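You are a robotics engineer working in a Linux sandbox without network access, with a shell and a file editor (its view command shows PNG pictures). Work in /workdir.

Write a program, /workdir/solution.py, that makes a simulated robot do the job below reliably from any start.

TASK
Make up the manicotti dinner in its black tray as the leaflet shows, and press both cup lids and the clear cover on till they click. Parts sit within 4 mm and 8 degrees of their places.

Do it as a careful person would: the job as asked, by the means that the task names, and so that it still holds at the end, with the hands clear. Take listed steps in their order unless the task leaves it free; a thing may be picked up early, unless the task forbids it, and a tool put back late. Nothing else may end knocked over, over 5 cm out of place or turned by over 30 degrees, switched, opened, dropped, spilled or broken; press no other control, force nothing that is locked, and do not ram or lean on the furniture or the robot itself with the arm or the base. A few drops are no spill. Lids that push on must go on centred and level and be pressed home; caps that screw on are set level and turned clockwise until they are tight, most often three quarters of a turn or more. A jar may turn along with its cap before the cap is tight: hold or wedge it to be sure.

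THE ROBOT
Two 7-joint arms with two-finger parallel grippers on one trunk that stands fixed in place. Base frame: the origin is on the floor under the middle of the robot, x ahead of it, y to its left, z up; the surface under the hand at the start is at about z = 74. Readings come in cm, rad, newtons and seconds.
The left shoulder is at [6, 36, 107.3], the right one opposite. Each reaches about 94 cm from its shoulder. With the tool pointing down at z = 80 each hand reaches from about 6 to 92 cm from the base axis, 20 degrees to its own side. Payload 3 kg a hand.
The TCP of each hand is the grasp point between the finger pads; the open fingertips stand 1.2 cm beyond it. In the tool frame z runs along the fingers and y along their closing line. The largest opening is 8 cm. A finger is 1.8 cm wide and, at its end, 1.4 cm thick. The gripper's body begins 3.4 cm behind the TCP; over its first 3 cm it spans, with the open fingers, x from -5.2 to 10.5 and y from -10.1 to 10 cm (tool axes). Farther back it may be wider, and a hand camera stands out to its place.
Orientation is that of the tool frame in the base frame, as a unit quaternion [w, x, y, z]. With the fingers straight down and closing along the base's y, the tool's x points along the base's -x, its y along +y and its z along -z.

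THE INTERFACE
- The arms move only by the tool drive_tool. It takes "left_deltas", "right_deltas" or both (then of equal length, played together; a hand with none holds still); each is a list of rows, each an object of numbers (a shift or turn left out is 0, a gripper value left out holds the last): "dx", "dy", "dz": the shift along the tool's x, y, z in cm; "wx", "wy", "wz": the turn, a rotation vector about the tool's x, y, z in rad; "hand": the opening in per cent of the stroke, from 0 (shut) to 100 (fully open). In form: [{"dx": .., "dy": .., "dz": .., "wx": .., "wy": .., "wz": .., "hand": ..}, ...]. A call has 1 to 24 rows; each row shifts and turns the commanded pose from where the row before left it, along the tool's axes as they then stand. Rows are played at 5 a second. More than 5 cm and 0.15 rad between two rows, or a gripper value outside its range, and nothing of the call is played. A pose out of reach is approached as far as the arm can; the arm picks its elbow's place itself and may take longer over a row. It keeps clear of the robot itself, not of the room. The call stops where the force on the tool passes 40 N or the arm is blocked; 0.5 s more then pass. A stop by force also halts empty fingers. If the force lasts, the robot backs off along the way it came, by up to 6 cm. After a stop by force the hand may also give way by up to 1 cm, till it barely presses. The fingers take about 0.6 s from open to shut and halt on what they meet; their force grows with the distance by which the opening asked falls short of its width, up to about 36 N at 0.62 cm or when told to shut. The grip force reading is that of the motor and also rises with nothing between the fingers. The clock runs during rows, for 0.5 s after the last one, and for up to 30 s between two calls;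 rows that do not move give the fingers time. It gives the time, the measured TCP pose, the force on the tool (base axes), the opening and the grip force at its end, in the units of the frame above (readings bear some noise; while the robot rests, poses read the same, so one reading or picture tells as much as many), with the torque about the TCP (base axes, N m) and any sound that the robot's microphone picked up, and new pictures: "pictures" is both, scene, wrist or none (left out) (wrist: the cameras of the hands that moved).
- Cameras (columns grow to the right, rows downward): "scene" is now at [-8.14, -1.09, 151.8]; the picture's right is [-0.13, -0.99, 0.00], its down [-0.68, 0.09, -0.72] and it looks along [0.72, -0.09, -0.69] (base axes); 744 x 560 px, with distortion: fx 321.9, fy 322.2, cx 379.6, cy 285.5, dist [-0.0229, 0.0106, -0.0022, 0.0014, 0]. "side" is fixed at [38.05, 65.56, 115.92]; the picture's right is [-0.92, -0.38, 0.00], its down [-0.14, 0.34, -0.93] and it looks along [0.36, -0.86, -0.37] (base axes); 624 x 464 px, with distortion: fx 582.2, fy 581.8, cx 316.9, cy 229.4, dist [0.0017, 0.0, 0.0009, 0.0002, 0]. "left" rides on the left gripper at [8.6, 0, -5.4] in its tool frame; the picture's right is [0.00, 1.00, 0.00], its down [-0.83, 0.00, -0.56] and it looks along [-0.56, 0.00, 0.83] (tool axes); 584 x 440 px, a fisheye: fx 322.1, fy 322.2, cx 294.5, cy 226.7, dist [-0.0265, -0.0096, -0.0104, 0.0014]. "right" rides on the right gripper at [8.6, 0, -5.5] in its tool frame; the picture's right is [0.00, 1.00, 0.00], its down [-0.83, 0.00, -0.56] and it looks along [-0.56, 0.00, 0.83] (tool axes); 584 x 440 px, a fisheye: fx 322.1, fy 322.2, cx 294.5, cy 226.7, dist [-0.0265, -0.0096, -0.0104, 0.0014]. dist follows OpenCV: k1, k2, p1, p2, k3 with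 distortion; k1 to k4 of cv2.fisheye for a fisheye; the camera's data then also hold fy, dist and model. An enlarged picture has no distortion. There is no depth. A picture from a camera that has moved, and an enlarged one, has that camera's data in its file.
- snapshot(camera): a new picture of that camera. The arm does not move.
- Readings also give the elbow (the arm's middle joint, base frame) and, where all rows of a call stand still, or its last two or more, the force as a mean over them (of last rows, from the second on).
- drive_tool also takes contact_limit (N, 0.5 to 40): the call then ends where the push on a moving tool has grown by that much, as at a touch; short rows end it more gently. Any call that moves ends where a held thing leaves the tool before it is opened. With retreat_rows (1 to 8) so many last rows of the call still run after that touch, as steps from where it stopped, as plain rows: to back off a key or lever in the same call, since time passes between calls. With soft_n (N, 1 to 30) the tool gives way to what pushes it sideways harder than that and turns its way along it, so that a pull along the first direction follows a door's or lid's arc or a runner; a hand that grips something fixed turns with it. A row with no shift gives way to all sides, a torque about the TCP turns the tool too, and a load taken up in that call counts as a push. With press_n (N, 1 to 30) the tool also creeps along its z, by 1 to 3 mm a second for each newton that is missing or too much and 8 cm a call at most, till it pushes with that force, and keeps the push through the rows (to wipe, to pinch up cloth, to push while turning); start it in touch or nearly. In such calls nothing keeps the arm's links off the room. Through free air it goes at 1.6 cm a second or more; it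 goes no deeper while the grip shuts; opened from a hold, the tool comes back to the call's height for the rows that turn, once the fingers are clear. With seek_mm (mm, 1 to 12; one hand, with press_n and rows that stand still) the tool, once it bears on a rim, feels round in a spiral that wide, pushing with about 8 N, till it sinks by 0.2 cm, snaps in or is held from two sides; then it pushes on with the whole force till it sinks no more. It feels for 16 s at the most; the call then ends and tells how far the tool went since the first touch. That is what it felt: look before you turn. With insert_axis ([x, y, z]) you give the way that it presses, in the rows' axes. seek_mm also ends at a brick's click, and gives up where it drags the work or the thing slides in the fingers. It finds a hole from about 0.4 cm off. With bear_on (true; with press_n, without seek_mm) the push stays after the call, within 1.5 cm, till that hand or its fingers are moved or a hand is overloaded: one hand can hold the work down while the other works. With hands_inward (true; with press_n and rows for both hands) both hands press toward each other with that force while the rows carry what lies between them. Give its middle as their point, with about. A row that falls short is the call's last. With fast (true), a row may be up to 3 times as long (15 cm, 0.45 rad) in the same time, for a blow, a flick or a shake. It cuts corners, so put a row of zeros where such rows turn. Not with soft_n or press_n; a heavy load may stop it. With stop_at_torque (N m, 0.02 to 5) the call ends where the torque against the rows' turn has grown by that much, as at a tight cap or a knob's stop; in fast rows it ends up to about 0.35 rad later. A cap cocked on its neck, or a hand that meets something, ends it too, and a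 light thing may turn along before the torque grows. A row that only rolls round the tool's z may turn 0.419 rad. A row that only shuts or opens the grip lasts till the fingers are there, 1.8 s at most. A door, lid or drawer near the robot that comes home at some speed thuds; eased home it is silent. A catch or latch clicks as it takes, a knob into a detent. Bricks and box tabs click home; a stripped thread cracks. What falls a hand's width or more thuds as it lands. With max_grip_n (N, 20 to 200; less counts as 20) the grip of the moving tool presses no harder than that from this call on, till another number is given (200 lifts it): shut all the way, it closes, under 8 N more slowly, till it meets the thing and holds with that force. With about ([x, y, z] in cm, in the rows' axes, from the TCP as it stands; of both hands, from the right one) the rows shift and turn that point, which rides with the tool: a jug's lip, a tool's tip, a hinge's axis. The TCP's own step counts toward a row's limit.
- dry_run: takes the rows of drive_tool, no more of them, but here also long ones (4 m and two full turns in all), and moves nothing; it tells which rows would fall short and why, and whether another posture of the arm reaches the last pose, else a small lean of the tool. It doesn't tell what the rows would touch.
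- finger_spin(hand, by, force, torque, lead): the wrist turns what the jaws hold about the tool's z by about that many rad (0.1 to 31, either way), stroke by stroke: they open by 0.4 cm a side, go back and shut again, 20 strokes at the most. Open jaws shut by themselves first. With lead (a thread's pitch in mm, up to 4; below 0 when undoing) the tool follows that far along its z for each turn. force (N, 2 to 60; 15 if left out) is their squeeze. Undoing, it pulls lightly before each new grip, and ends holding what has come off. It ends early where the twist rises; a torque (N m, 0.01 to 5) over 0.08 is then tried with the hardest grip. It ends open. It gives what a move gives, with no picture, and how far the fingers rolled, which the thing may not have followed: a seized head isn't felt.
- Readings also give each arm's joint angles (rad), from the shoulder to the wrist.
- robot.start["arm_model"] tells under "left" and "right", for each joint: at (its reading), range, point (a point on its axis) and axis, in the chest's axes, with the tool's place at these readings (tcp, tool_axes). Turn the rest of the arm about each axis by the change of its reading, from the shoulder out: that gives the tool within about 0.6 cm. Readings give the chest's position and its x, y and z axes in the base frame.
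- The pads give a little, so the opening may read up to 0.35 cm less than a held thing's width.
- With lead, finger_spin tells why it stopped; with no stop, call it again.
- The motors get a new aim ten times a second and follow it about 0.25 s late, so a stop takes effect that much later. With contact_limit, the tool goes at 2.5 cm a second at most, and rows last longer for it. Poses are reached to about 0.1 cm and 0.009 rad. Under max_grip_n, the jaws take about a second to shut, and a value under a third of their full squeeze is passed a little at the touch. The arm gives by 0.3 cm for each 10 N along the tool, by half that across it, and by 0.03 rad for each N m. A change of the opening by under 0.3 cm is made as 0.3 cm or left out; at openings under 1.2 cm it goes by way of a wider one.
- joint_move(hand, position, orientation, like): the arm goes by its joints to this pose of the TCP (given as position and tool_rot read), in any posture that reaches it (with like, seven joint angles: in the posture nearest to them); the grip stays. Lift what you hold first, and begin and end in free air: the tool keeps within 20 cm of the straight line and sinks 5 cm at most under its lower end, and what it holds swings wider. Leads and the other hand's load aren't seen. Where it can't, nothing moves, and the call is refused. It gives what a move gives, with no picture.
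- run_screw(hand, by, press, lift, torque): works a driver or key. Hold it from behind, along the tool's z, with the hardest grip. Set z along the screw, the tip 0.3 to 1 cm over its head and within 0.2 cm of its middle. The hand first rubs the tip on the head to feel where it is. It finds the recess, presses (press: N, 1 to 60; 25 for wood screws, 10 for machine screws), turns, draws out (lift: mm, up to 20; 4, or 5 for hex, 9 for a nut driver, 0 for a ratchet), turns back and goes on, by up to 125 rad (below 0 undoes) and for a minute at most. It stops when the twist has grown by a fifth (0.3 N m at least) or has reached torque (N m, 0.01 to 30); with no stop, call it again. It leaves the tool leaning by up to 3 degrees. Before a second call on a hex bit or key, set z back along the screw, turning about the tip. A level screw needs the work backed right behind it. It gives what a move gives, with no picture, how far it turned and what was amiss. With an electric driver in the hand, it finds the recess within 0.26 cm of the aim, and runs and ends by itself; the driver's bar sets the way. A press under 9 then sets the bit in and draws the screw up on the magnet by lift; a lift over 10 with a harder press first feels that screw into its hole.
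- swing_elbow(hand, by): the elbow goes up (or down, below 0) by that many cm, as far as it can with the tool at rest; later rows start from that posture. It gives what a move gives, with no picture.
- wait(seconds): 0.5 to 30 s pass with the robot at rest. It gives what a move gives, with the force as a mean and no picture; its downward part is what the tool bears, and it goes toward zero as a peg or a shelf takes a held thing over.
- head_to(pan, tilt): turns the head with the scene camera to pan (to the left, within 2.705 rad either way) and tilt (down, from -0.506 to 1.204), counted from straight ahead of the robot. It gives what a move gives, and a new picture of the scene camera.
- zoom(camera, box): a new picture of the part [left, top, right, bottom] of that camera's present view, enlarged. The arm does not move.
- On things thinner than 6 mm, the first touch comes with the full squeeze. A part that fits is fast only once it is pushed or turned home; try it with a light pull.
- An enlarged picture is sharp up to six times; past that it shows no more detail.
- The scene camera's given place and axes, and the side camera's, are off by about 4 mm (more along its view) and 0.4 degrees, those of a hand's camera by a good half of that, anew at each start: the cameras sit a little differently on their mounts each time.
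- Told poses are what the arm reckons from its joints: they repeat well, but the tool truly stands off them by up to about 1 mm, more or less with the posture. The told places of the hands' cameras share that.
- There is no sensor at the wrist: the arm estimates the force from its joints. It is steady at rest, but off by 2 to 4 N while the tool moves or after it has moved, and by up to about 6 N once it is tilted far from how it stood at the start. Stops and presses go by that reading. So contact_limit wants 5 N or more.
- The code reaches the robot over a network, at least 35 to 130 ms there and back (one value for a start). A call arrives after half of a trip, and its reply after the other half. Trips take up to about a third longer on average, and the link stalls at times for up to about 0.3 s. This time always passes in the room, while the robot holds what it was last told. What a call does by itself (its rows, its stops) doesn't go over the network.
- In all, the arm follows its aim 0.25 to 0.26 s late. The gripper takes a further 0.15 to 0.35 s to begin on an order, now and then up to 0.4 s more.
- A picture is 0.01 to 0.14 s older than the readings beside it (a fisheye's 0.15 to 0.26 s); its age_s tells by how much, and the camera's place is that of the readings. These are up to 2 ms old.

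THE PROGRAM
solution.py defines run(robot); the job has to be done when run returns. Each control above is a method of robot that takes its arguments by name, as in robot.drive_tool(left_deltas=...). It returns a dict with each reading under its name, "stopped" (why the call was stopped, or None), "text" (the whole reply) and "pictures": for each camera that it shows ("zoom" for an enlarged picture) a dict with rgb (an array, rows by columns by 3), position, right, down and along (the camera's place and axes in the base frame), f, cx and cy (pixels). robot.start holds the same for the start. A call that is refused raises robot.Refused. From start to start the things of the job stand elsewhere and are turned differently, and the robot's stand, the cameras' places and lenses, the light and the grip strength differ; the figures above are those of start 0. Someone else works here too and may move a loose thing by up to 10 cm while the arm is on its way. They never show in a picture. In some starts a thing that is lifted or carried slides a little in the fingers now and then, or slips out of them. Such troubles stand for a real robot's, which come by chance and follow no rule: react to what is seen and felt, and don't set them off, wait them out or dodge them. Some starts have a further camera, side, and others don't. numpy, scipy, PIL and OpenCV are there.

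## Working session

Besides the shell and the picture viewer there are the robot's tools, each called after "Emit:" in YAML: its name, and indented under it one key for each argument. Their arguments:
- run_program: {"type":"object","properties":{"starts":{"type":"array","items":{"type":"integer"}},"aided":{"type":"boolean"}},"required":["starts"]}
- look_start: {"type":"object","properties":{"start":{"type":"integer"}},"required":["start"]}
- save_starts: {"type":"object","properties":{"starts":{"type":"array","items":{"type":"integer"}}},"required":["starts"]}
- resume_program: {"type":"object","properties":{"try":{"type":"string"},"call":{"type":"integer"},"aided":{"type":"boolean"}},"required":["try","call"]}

Start 0 reads:
time_s: 0.0
left_position: [48.68, 17.35, 100.65]
left_tool_rot: [0.0, 0.0, 1.0, 0.0]
left_wrist_force: [0.0, 0.0, 0.0]
left_ft_torque: [0.0, 0.0, 0.0]
left_grip_width: 8.01
left_grasp_force: 0.1
left_joint angles: [0.3, -0.161, 0.112, 2.431, 0.023, 0.869, 0.394]
left_elbow: [8.6, 34.2, 139.81]
right_position: [54.37, -22.92, 105.84]
right_tool_rot: [0.0, 0.0, 1.0, 0.0]
right_wrist_force: [0.0, 0.0, 0.0]
right_ft_torque: [0.0, 0.0, 0.0]
right_grip_width: 8.01
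right_grasp_force: 0.1
right_joint angles: [0.161, -0.124, 0.099, 2.246, 0.014, 1.019, 0.253]
right_elbow: [10.1, -34.48, 139.69]
chest position: [-0.02, -0.0, 107.31]
chest axes: [[1.0, 0.0, 0.0], [0.0, 1.0, 0.0], [0.0, 0.0, 1.0]]
head pan, tilt: [-0.131, 0.763]
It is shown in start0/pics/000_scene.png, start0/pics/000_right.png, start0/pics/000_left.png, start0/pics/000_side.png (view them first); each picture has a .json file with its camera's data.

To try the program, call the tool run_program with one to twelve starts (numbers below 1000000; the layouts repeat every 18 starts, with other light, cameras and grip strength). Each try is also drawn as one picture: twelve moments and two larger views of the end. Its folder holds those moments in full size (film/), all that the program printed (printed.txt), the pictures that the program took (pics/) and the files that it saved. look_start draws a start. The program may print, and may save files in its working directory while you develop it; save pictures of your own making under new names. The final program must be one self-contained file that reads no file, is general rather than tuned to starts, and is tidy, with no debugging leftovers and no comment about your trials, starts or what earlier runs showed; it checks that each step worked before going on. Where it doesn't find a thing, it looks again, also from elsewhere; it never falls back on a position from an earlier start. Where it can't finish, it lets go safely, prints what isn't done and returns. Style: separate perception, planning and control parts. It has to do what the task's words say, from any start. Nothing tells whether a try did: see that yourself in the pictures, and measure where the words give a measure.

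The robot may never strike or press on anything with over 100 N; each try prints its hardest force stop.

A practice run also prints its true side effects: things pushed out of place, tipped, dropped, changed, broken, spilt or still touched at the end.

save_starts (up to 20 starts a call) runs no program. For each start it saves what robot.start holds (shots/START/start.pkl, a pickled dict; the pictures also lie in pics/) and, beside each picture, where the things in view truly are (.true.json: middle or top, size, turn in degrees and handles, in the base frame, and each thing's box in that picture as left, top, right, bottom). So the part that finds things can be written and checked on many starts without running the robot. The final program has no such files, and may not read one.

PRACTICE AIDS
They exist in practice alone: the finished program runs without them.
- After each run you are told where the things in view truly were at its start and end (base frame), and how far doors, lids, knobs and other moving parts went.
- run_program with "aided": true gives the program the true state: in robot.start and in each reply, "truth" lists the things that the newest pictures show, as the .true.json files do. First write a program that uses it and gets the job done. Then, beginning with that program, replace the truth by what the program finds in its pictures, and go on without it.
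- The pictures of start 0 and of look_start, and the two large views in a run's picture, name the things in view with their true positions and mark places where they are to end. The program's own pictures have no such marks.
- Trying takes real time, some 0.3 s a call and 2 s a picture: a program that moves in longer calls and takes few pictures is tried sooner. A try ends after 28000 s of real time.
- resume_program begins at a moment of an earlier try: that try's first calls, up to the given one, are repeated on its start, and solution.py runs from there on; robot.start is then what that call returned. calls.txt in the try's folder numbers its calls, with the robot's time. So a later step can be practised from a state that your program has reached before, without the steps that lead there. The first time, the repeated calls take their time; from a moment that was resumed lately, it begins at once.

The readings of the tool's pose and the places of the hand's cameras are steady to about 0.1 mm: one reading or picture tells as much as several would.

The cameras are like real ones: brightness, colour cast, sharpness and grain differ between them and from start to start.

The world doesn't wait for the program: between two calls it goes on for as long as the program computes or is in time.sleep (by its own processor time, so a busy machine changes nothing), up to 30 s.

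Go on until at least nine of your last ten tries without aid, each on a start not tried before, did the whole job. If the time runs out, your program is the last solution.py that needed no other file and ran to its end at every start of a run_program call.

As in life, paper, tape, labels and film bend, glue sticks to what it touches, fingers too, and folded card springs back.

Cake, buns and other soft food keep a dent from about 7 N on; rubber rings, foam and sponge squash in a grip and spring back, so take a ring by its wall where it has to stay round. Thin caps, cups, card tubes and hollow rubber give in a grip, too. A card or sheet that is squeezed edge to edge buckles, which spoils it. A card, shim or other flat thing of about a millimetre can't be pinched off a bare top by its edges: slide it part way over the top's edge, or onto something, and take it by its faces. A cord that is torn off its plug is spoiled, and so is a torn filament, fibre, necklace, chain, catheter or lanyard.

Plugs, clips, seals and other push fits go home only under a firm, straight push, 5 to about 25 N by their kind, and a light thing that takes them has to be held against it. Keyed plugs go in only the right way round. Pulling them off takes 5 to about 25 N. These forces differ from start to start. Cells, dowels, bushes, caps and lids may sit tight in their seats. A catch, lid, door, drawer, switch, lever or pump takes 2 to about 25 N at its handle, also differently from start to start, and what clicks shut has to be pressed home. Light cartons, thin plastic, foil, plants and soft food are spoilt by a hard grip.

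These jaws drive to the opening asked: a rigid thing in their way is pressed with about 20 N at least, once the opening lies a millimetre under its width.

```bash
cd /workdir; ls -laR . | head -60; cat start0/pics/*.json; nproc; python3 -V
```

```text
.:
total 16
drwxr-xr-x  4 agent agent 4096 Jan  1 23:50 .
drwxr-xr-x 22 root  root  4096 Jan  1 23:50 ..
drwxr-xr-x  2 agent agent 4096 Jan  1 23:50 pics
drwxr-xr-x  3 agent agent 4096 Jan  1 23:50 start0

./pics:
total 8
drwxr-xr-x 2 agent agent 4096 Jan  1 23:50 .
drwxr-xr-x 4 agent agent 4096 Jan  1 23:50 ..

./start0:
total 12
drwxr-xr-x 3 agent agent 4096 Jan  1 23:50 .
drwxr-xr-x 4 agent agent 4096 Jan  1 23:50 ..
drwxr-xr-x 2 agent agent 4096 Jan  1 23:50 pics

./start0/pics:
total 1868
drwxr-xr-x 2 agent agent   4096 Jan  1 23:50 .
drwxr-xr-x 3 agent agent   4096 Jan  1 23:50 ..
-rw-r--r-- 1 agent agent    268 Jan  1  1970 000_left.json
-rw-r--r-- 1 agent agent 382143 Jan  1  1970 000_left.png
-rw-r--r-- 1 agent agent    272 Jan  1  1970 000_right.json
-rw-r--r-- 1 agent agent 382438 Jan  1  1970 000_right.png
-rw-r--r-- 1 agent agent    274 Jan  1  1970 000_scene.json
-rw-r--r-- 1 agent agent 681835 Jan  1  1970 000_scene.png
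-rw-r--r-- 1 agent agent    270 Jan  1  1970 000_side.json
-rw-r--r-- 1 agent agent 433211 Jan  1  1970 000_side.png
{"position": [40.27, 17.29, 106.18], "right": [0.0008, 1.0, -0.0007], "down": [0.827, -0.0003, 0.562], "along": [0.562, -0.001, -0.827], "f": 322.1, "cx": 294.5, "cy": 226.7, "fy": 322.2, "dist": [-0.0265, -0.0096, -0.0104, 0.0014], "model": "fisheye", "age_s": 0.206}{"position": [45.75, -22.86, 111.32], "right": [0.0008, 1.0, -0.0005], "down": [0.8271, -0.0005, 0.562], "along": [0.562, -0.0009, -0.8271], "f": 322.1, "cx": 294.5, "cy": 226.7, "fy": 322.2, "dist": [-0.0265, -0.0096, -0.0104, 0.0014], "model": "fisheye", "age_s": 0.225}{"position": [-8.14, -1.09, 151.8], "right": [-0.131, -0.9914, 0.0], "down": [-0.6848, 0.0905, -0.7231], "along": [0.7168, -0.0947, -0.6908], "f": 321.9, "cx": 379.6, "cy": 285.5, "fy": 322.2, "dist": [-0.0229, 0.0106, -0.0022, 0.0014, 0], "model": "radial", "age_s": 0.102}{"position": [38.05, 65.56, 115.92], "right": [-0.9231, -0.3846, 0.0], "down": [-0.1405, 0.3372, -0.9309], "along": [0.358, -0.8593, -0.3653], "f": 582.2, "cx": 316.9, "cy": 229.4, "fy": 581.8, "dist": [0.0017, 0.0, 0.0009, 0.0002, 0], "model": "radial", "age_s": 0.102}2
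Python 3.13.15
```

View /workdir/start0/pics/000_scene.png

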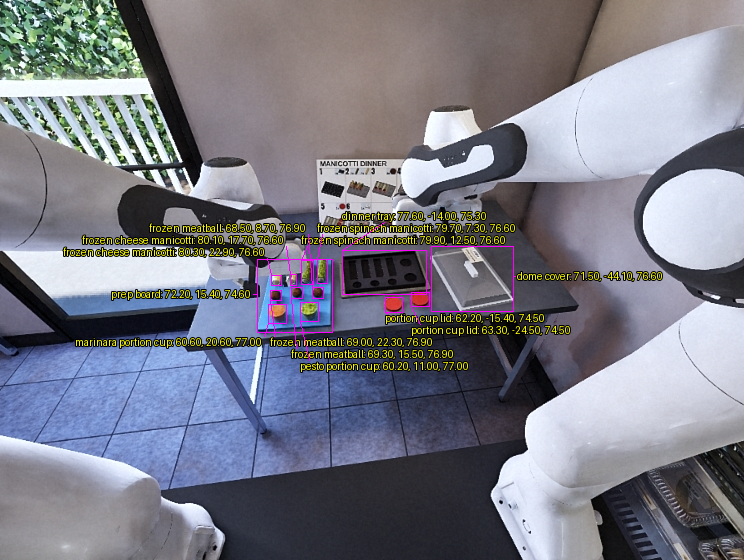

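View /workdir/start0/pics/000_right.png

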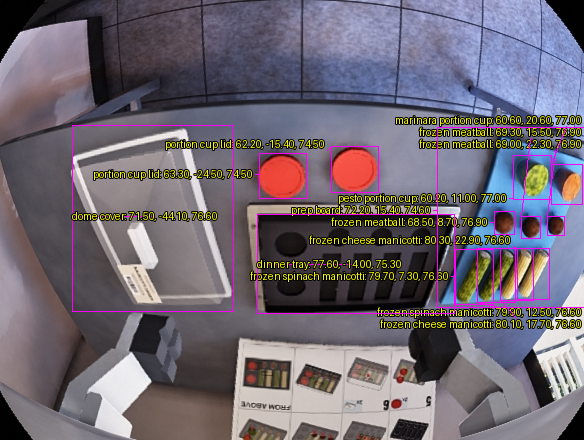

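View /workdir/start0/pics/000_left.png

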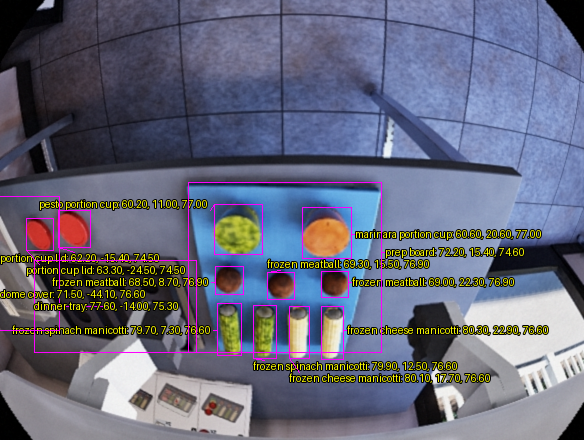

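View /workdir/start0/pics/000_side.png

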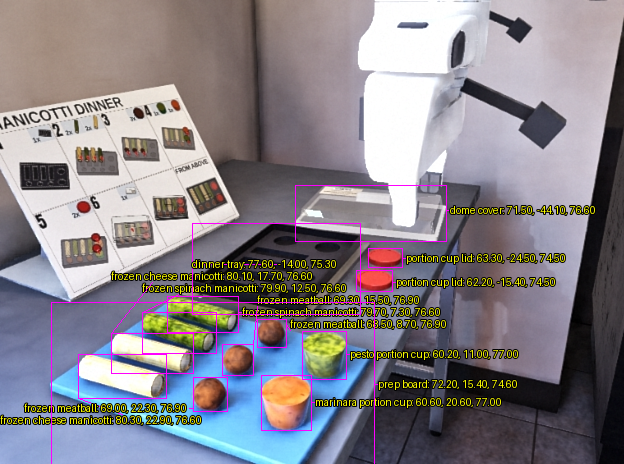

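Emit:
save_starts:
  starts: [0,1,2,3,4,5,6,7,8,9,10,11,12,13,14,15,16,17]

```text
shots/0: start.pkl, pics/000_scene.true.json, pics/000_right.true.json, pics/000_left.true.json, pics/000_side.true.json
shots/1: start.pkl, pics/000_scene.true.json, pics/000_right.true.json, pics/000_left.true.json, pics/000_side.true.json
shots/2: start.pkl, pics/000_scene.true.json, pics/000_right.true.json, pics/000_left.true.json, pics/000_side.true.json
shots/3: start.pkl, pics/000_scene.true.json, pics/000_right.true.json, pics/000_left.true.json, pics/000_side.true.json
shots/4: start.pkl, pics/000_scene.true.json, pics/000_right.true.json, pics/000_left.true.json, pics/000_side.true.json
shots/5: start.pkl, pics/000_scene.true.json, pics/000_right.true.json, pics/000_left.true.json, pics/000_side.true.json
shots/6: start.pkl, pics/000_scene.true.json, pics/000_right.true.json, pics/000_left.true.json, pics/000_side.true.json
shots/7: start.pkl, pics/000_scene.true.json, pics/000_right.true.json, pics/000_left.true.json, pics/000_side.true.json
shots/8: start.pkl, pics/000_scene.true.json, pics/000_right.true.json, pics/000_left.true.json, pics/000_side.true.json
shots/9: start.pkl, pics/000_scene.true.json, pics/000_right.true.json, pics/000_left.true.json, pics/000_side.true.json
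shots/10: start.pkl, pics/000_scene.true.json, pics/000_right.true.json, pics/000_left.true.json, pics/000_side.true.json
shots/11: start.pkl, pics/000_scene.true.json, pics/000_right.true.json, pics/000_left.true.json, pics/000_side.true.json
shots/12: start.pkl, pics/000_scene.true.json, pics/000_right.true.json, pics/000_left.true.json, pics/000_side.true.json
shots/13: start.pkl, pics/000_scene.true.json, pics/000_right.true.json, pics/000_left.true.json, pics/000_side.true.json
shots/14: start.pkl, pics/000_scene.true.json, pics/000_right.true.json, pics/000_left.true.json, pics/000_side.true.json
shots/15: start.pkl, pics/000_scene.true.json, pics/000_right.true.json, pics/000_left.true.json, pics/000_side.true.json
shots/16: start.pkl, pics/000_scene.true.json, pics/000_right.true.json, pics/000_left.true.json, pics/000_side.true.json
shots/17: start.pkl, pics/000_scene.true.json, pics/000_right.true.json, pics/000_left.true.json, pics/000_side.true.json
```

```bash
cd /workdir; ls shots/0 shots/0/pics; cat shots/0/pics/000_scene.true.json; echo; python3 -c "
import pickle
s=pickle.load(open('shots/0/start.pkl','rb'))
for k,v in s.items():
    if k=='pictures':
        for c,p in v.items(): print(c,{a:(b.shape if a=='rgb' else b) for a,b in p.items()})
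    else: print(k,repr(v))
"; pip list 2>/dev/null
```

```text
shots/0:
pics
start.pkl

shots/0/pics:
000_left.json
000_left.png
000_left.true.json
000_right.json
000_right.png
000_right.true.json
000_scene.json
000_scene.png
000_scene.true.json
000_side.json
000_side.png
000_side.true.json
{"time_s": 0.0, "things": [{"name": "frozen cheese manicotti", "centre": [80.3, 22.9, 76.6], "size": [2.7, 10.0, 2.7], "yaw": -89.0, "tilt": 0, "foot_top_z": [75.2, 77.9], "box": [271, 275, 281, 285]}, {"name": "frozen spinach manicotti", "centre": [79.9, 12.5, 76.6], "size": [2.7, 10.0, 2.7], "yaw": -96.0, "tilt": 0, "foot_top_z": [75.2, 77.9], "box": [301, 260, 313, 284]}, {"name": "frozen cheese manicotti", "centre": [80.1, 17.7, 76.6], "size": [2.7, 10.0, 2.7], "yaw": -90.0, "tilt": 0, "foot_top_z": [75.2, 77.9], "box": [290, 274, 296, 285]}, {"name": "frozen spinach manicotti", "centre": [79.7, 7.3, 76.6], "size": [2.7, 10.0, 2.7], "yaw": -94.0, "tilt": 0, "foot_top_z": [75.2, 77.9], "box": [317, 259, 327, 283]}, {"name": "frozen meatball", "centre": [69.0, 22.3, 76.9], "size": [3.7, 3.7, 3.4], "yaw": -92.0, "tilt": 0, "foot_top_z": [75.2, 78.6], "box": [270, 290, 281, 300]}, {"name": "frozen meatball", "centre": [69.3, 15.5, 76.9], "size": [3.7, 3.7, 3.4], "yaw": -42.0, "tilt": 0, "foot_top_z": [75.2, 78.6], "box": [291, 287, 302, 298]}, {"name": "frozen meatball", "centre": [68.5, 8.7, 76.9], "size": [3.7, 3.7, 3.4], "yaw": 8.0, "tilt": 0, "foot_top_z": [75.2, 78.6], "box": [312, 287, 323, 298]}, {"name": "marinara portion cup", "centre": [60.6, 20.6, 77.0], "size": [5.2, 5.2, 3.6], "yaw": -92.0, "tilt": 0, "foot_top_z": [75.2, 78.8], "box": [268, 304, 286, 323]}, {"name": "pesto portion cup", "centre": [60.2, 11.0, 77.0], "size": [5.2, 5.2, 3.6], "yaw": -92.0, "tilt": 0, "foot_top_z":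 [75.2, 78.8], "box": [300, 302, 318, 321]}, {"name": "portion cup lid", "centre": [62.2, -15.4, 74.5], "size": [5.8, 5.8, 1.0], "yaw": -86.0, "tilt": 0, "foot_top_z": [74.0, 75.0], "box": [385, 297, 402, 312]}, {"name": "portion cup lid", "centre": [63.3, -24.5, 74.5], "size": [5.8, 5.8, 1.0], "yaw": -93.0, "tilt": 0, "foot_top_z": [74.0, 75.0], "box": [411, 292, 429, 306]}, {"name": "dome cover", "centre": [71.5, -44.1, 76.6], "size": [28.3, 18.8, 5.3], "yaw": 6.0, "tilt": 0, "foot_top_z": [74.0, 79.3], "box": [431, 246, 513, 311]}, {"name": "prep board", "centre": [72.2, 15.4, 74.6], "size": [22.0, 32.0, 1.2], "yaw": -92.0, "tilt": 0, "foot_top_z": [74.0, 75.2], "box": [257, 259, 332, 332]}, {"name": "dinner tray", "centre": [77.6, -14.0, 75.3], "size": [27.5, 18.0, 2.6], "yaw": -90.0, "tilt": 0, "foot_top_z": [74.0, 76.6], "box": [342, 250, 426, 294]}]}
stopped None
text 'time_s: 0.0\nleft_position: [48.68, 17.35, 100.65]\nleft_tool_rot: [0.0, 0.0, 1.0, 0.0]\nleft_wrist_force: [0.0, 0.0, 0.0]\nleft_ft_torque: [0.0, 0.0, 0.0]\nleft_grip_width: 8.01\nleft_grasp_force: 0.1\nleft_joint angles: [0.3, -0.161, 0.112, 2.431, 0.023, 0.869, 0.394]\nleft_elbow: [8.6, 34.2, 139.81]\nright_position: [54.37, -22.92, 105.84]\nright_tool_rot: [0.0, 0.0, 1.0, 0.0]\nright_wrist_force: [0.0, 0.0, 0.0]\nright_ft_torque: [0.0, 0.0, 0.0]\nright_grip_width: 8.01\nright_grasp_force: 0.1\nright_joint angles: [0.161, -0.124, 0.099, 2.246, 0.014, 1.019, 0.253]\nright_elbow: [10.1, -34.48, 139.69]\nchest position: [-0.02, -0.0, 107.31]\nchest axes: [[1.0, 0.0, 0.0], [0.0, 1.0, 0.0], [0.0, 0.0, 1.0]]\nhead pan, tilt: [-0.131, 0.763]'
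time_s 0.0
left_position [48.68, 17.35, 100.65]
left_tool_rot [0.0, 0.0, 1.0, 0.0]
left_wrist_force [0.0, 0.0, 0.0]
left_ft_torque [0.0, 0.0, 0.0]
left_grip_width 8.01
left_grasp_force 0.1
left_joint angles [0.3, -0.161, 0.112, 2.431, 0.023, 0.869, 0.394]
left_elbow [8.6, 34.2, 139.81]
right_position [54.37, -22.92, 105.84]
right_tool_rot [0.0, 0.0, 1.0, 0.0]
right_wrist_force [0.0, 0.0, 0.0]
right_ft_torque [0.0, 0.0, 0.0]
right_grip_width 8.01
right_grasp_force 0.1
right_joint angles [0.161, -0.124, 0.099, 2.246, 0.014, 1.019, 0.253]
right_elbow [10.1, -34.48, 139.69]
chest position [-0.02, -0.0, 107.31]
chest axes [[1.0, 0.0, 0.0], [0.0, 1.0, 0.0], [0.0, 0.0, 1.0]]
head pan, tilt [-0.131, 0.763]
scene {'position': array([ -8.14,  -1.09, 151.8 ]), 'right': array([-0.131 , -0.9914,  0.    ]), 'down': array([-0.6848,  0.0905, -0.7231]), 'along': array([ 0.7168, -0.0947, -0.6908]), 'f': 321.9, 'cx': 379.6, 'cy': 285.5, 'fy': 322.2, 'dist': array([-0.0229,  0.0106, -0.0022,  0.0014,  0.    ]), 'model': 'radial', 'age_s': 0.102, 'rgb': (560, 744, 3)}
right {'position': array([ 45.75, -22.86, 111.32]), 'right': array([ 8.e-04,  1.e+00, -5.e-04]), 'down': array([ 8.271e-01, -5.000e-04,  5.620e-01]), 'along': array([ 0.562 , -0.0009, -0.8271]), 'f': 322.1, 'cx': 294.5, 'cy': 226.7, 'fy': 322.2, 'dist': array([-0.0265, -0.0096, -0.0104,  0.0014]), 'model': 'fisheye', 'age_s': 0.225, 'rgb': (440, 584, 3)}
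left {'position': array([ 40.27,  17.29, 106.18]), 'right': array([ 8.e-04,  1.e+00, -7.e-04]), 'down': array([ 8.27e-01, -3.00e-04,  5.62e-01]), 'along': array([ 0.562, -0.001, -0.827]), 'f': 322.1, 'cx': 294.5, 'cy': 226.7, 'fy': 322.2, 'dist': array([-0.0265, -0.0096, -0.0104,  0.0014]), 'model': 'fisheye', 'age_s': 0.206, 'rgb': (440, 584, 3)}
side {'position': array([ 38.05,  65.56, 115.92]), 'right': array([-0.9231, -0.3846,  0.    ]), 'down': array([-0.1405,  0.3372, -0.9309]), 'along': array([ 0.358 , -0.8593, -0.3653]), 'f': 582.2, 'cx': 316.9, 'cy': 229.4, 'fy': 581.8, 'dist': array([0.0017, 0.    , 0.0009, 0.0002, 0.    ]), 'model': 'radial', 'age_s': 0.102, 'rgb': (464, 624, 3)}
arm_model {'left': {'at': [0.29967, -0.16092, 0.111, 2.43194, 0.02339, 0.86952, 0.39392], 'range': [[-2.86234, 2.86234], [-1.72788, 1.72788], [-2.86234, 2.86234], [0.10472, 3.03687], [-2.86234, 2.86234], [-0.57596, 3.12414], [-3.64774, 2.07694]], 'point': [[6.0, 36.0, 0.0], [6.0, 36.0, 0.0], [1.16, 37.5, 31.19], [8.62, 34.23, 32.51], [40.55, 20.74, 14.04], [40.55, 20.74, 14.04], [48.68, 17.36, 3.34]], 'axis': [[0.0, 0.0, -1.0], [0.2952, 0.9554, 0.0], [0.1531, -0.0473, -0.9871], [0.3979, 0.9173, 0.0178], [-0.7055, 0.2936, 0.6451], [0.3841, 0.9233, -0.0001], [-0.0001, 0.0002, 1.0]], 'slides': [False, False, False, False, False, False, False], 'tcp': [48.68, 17.36, -6.66], 'tool_axes': [[-1.0, 0.0003, -0.0001], [0.0003, 1.0, -0.0002], [0.0001, -0.0002, -1.0]]}, 'right': {'at': [0.16127, -0.12392, 0.10001, 2.24659, 0.01414, 1.01857, 0.25307], 'range': [[-2.86234, 2.86234], [-1.72788, 1.72788], [-2.86234, 2.86234], [0.10472, 3.03687], [-2.86234, 2.86234], [-0.57596, 3.12414], [-3.64774, 2.07694]], 'point': [[6.0, -36.0, 0.0], [6.0, -36.0, 0.0], [2.14, -36.63, 31.36], [10.05, -34.51, 32.37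], [45.86, -25.13, 19.25], [45.86, -25.13, 19.25], [54.38, -22.93, 8.54]], 'axis': [[0.0, 0.0, 1.0], [-0.1606, 0.987, 0.0], [-0.1221, -0.0199, 0.9923], [-0.2575, 0.9662, -0.0123], [0.8242, 0.213, -0.5247], [-0.2504, 0.9682, -0.0003], [0.0, -0.0003, -1.0]], 'slides': [False, False, False, False, False, False, False], 'tcp': [54.38, -22.93, -1.46], 'tool_axes': [[-1.0, 0.0, 0.0], [0.0, 1.0, -0.0003], [0.0, -0.0003, -1.0]]}}
```

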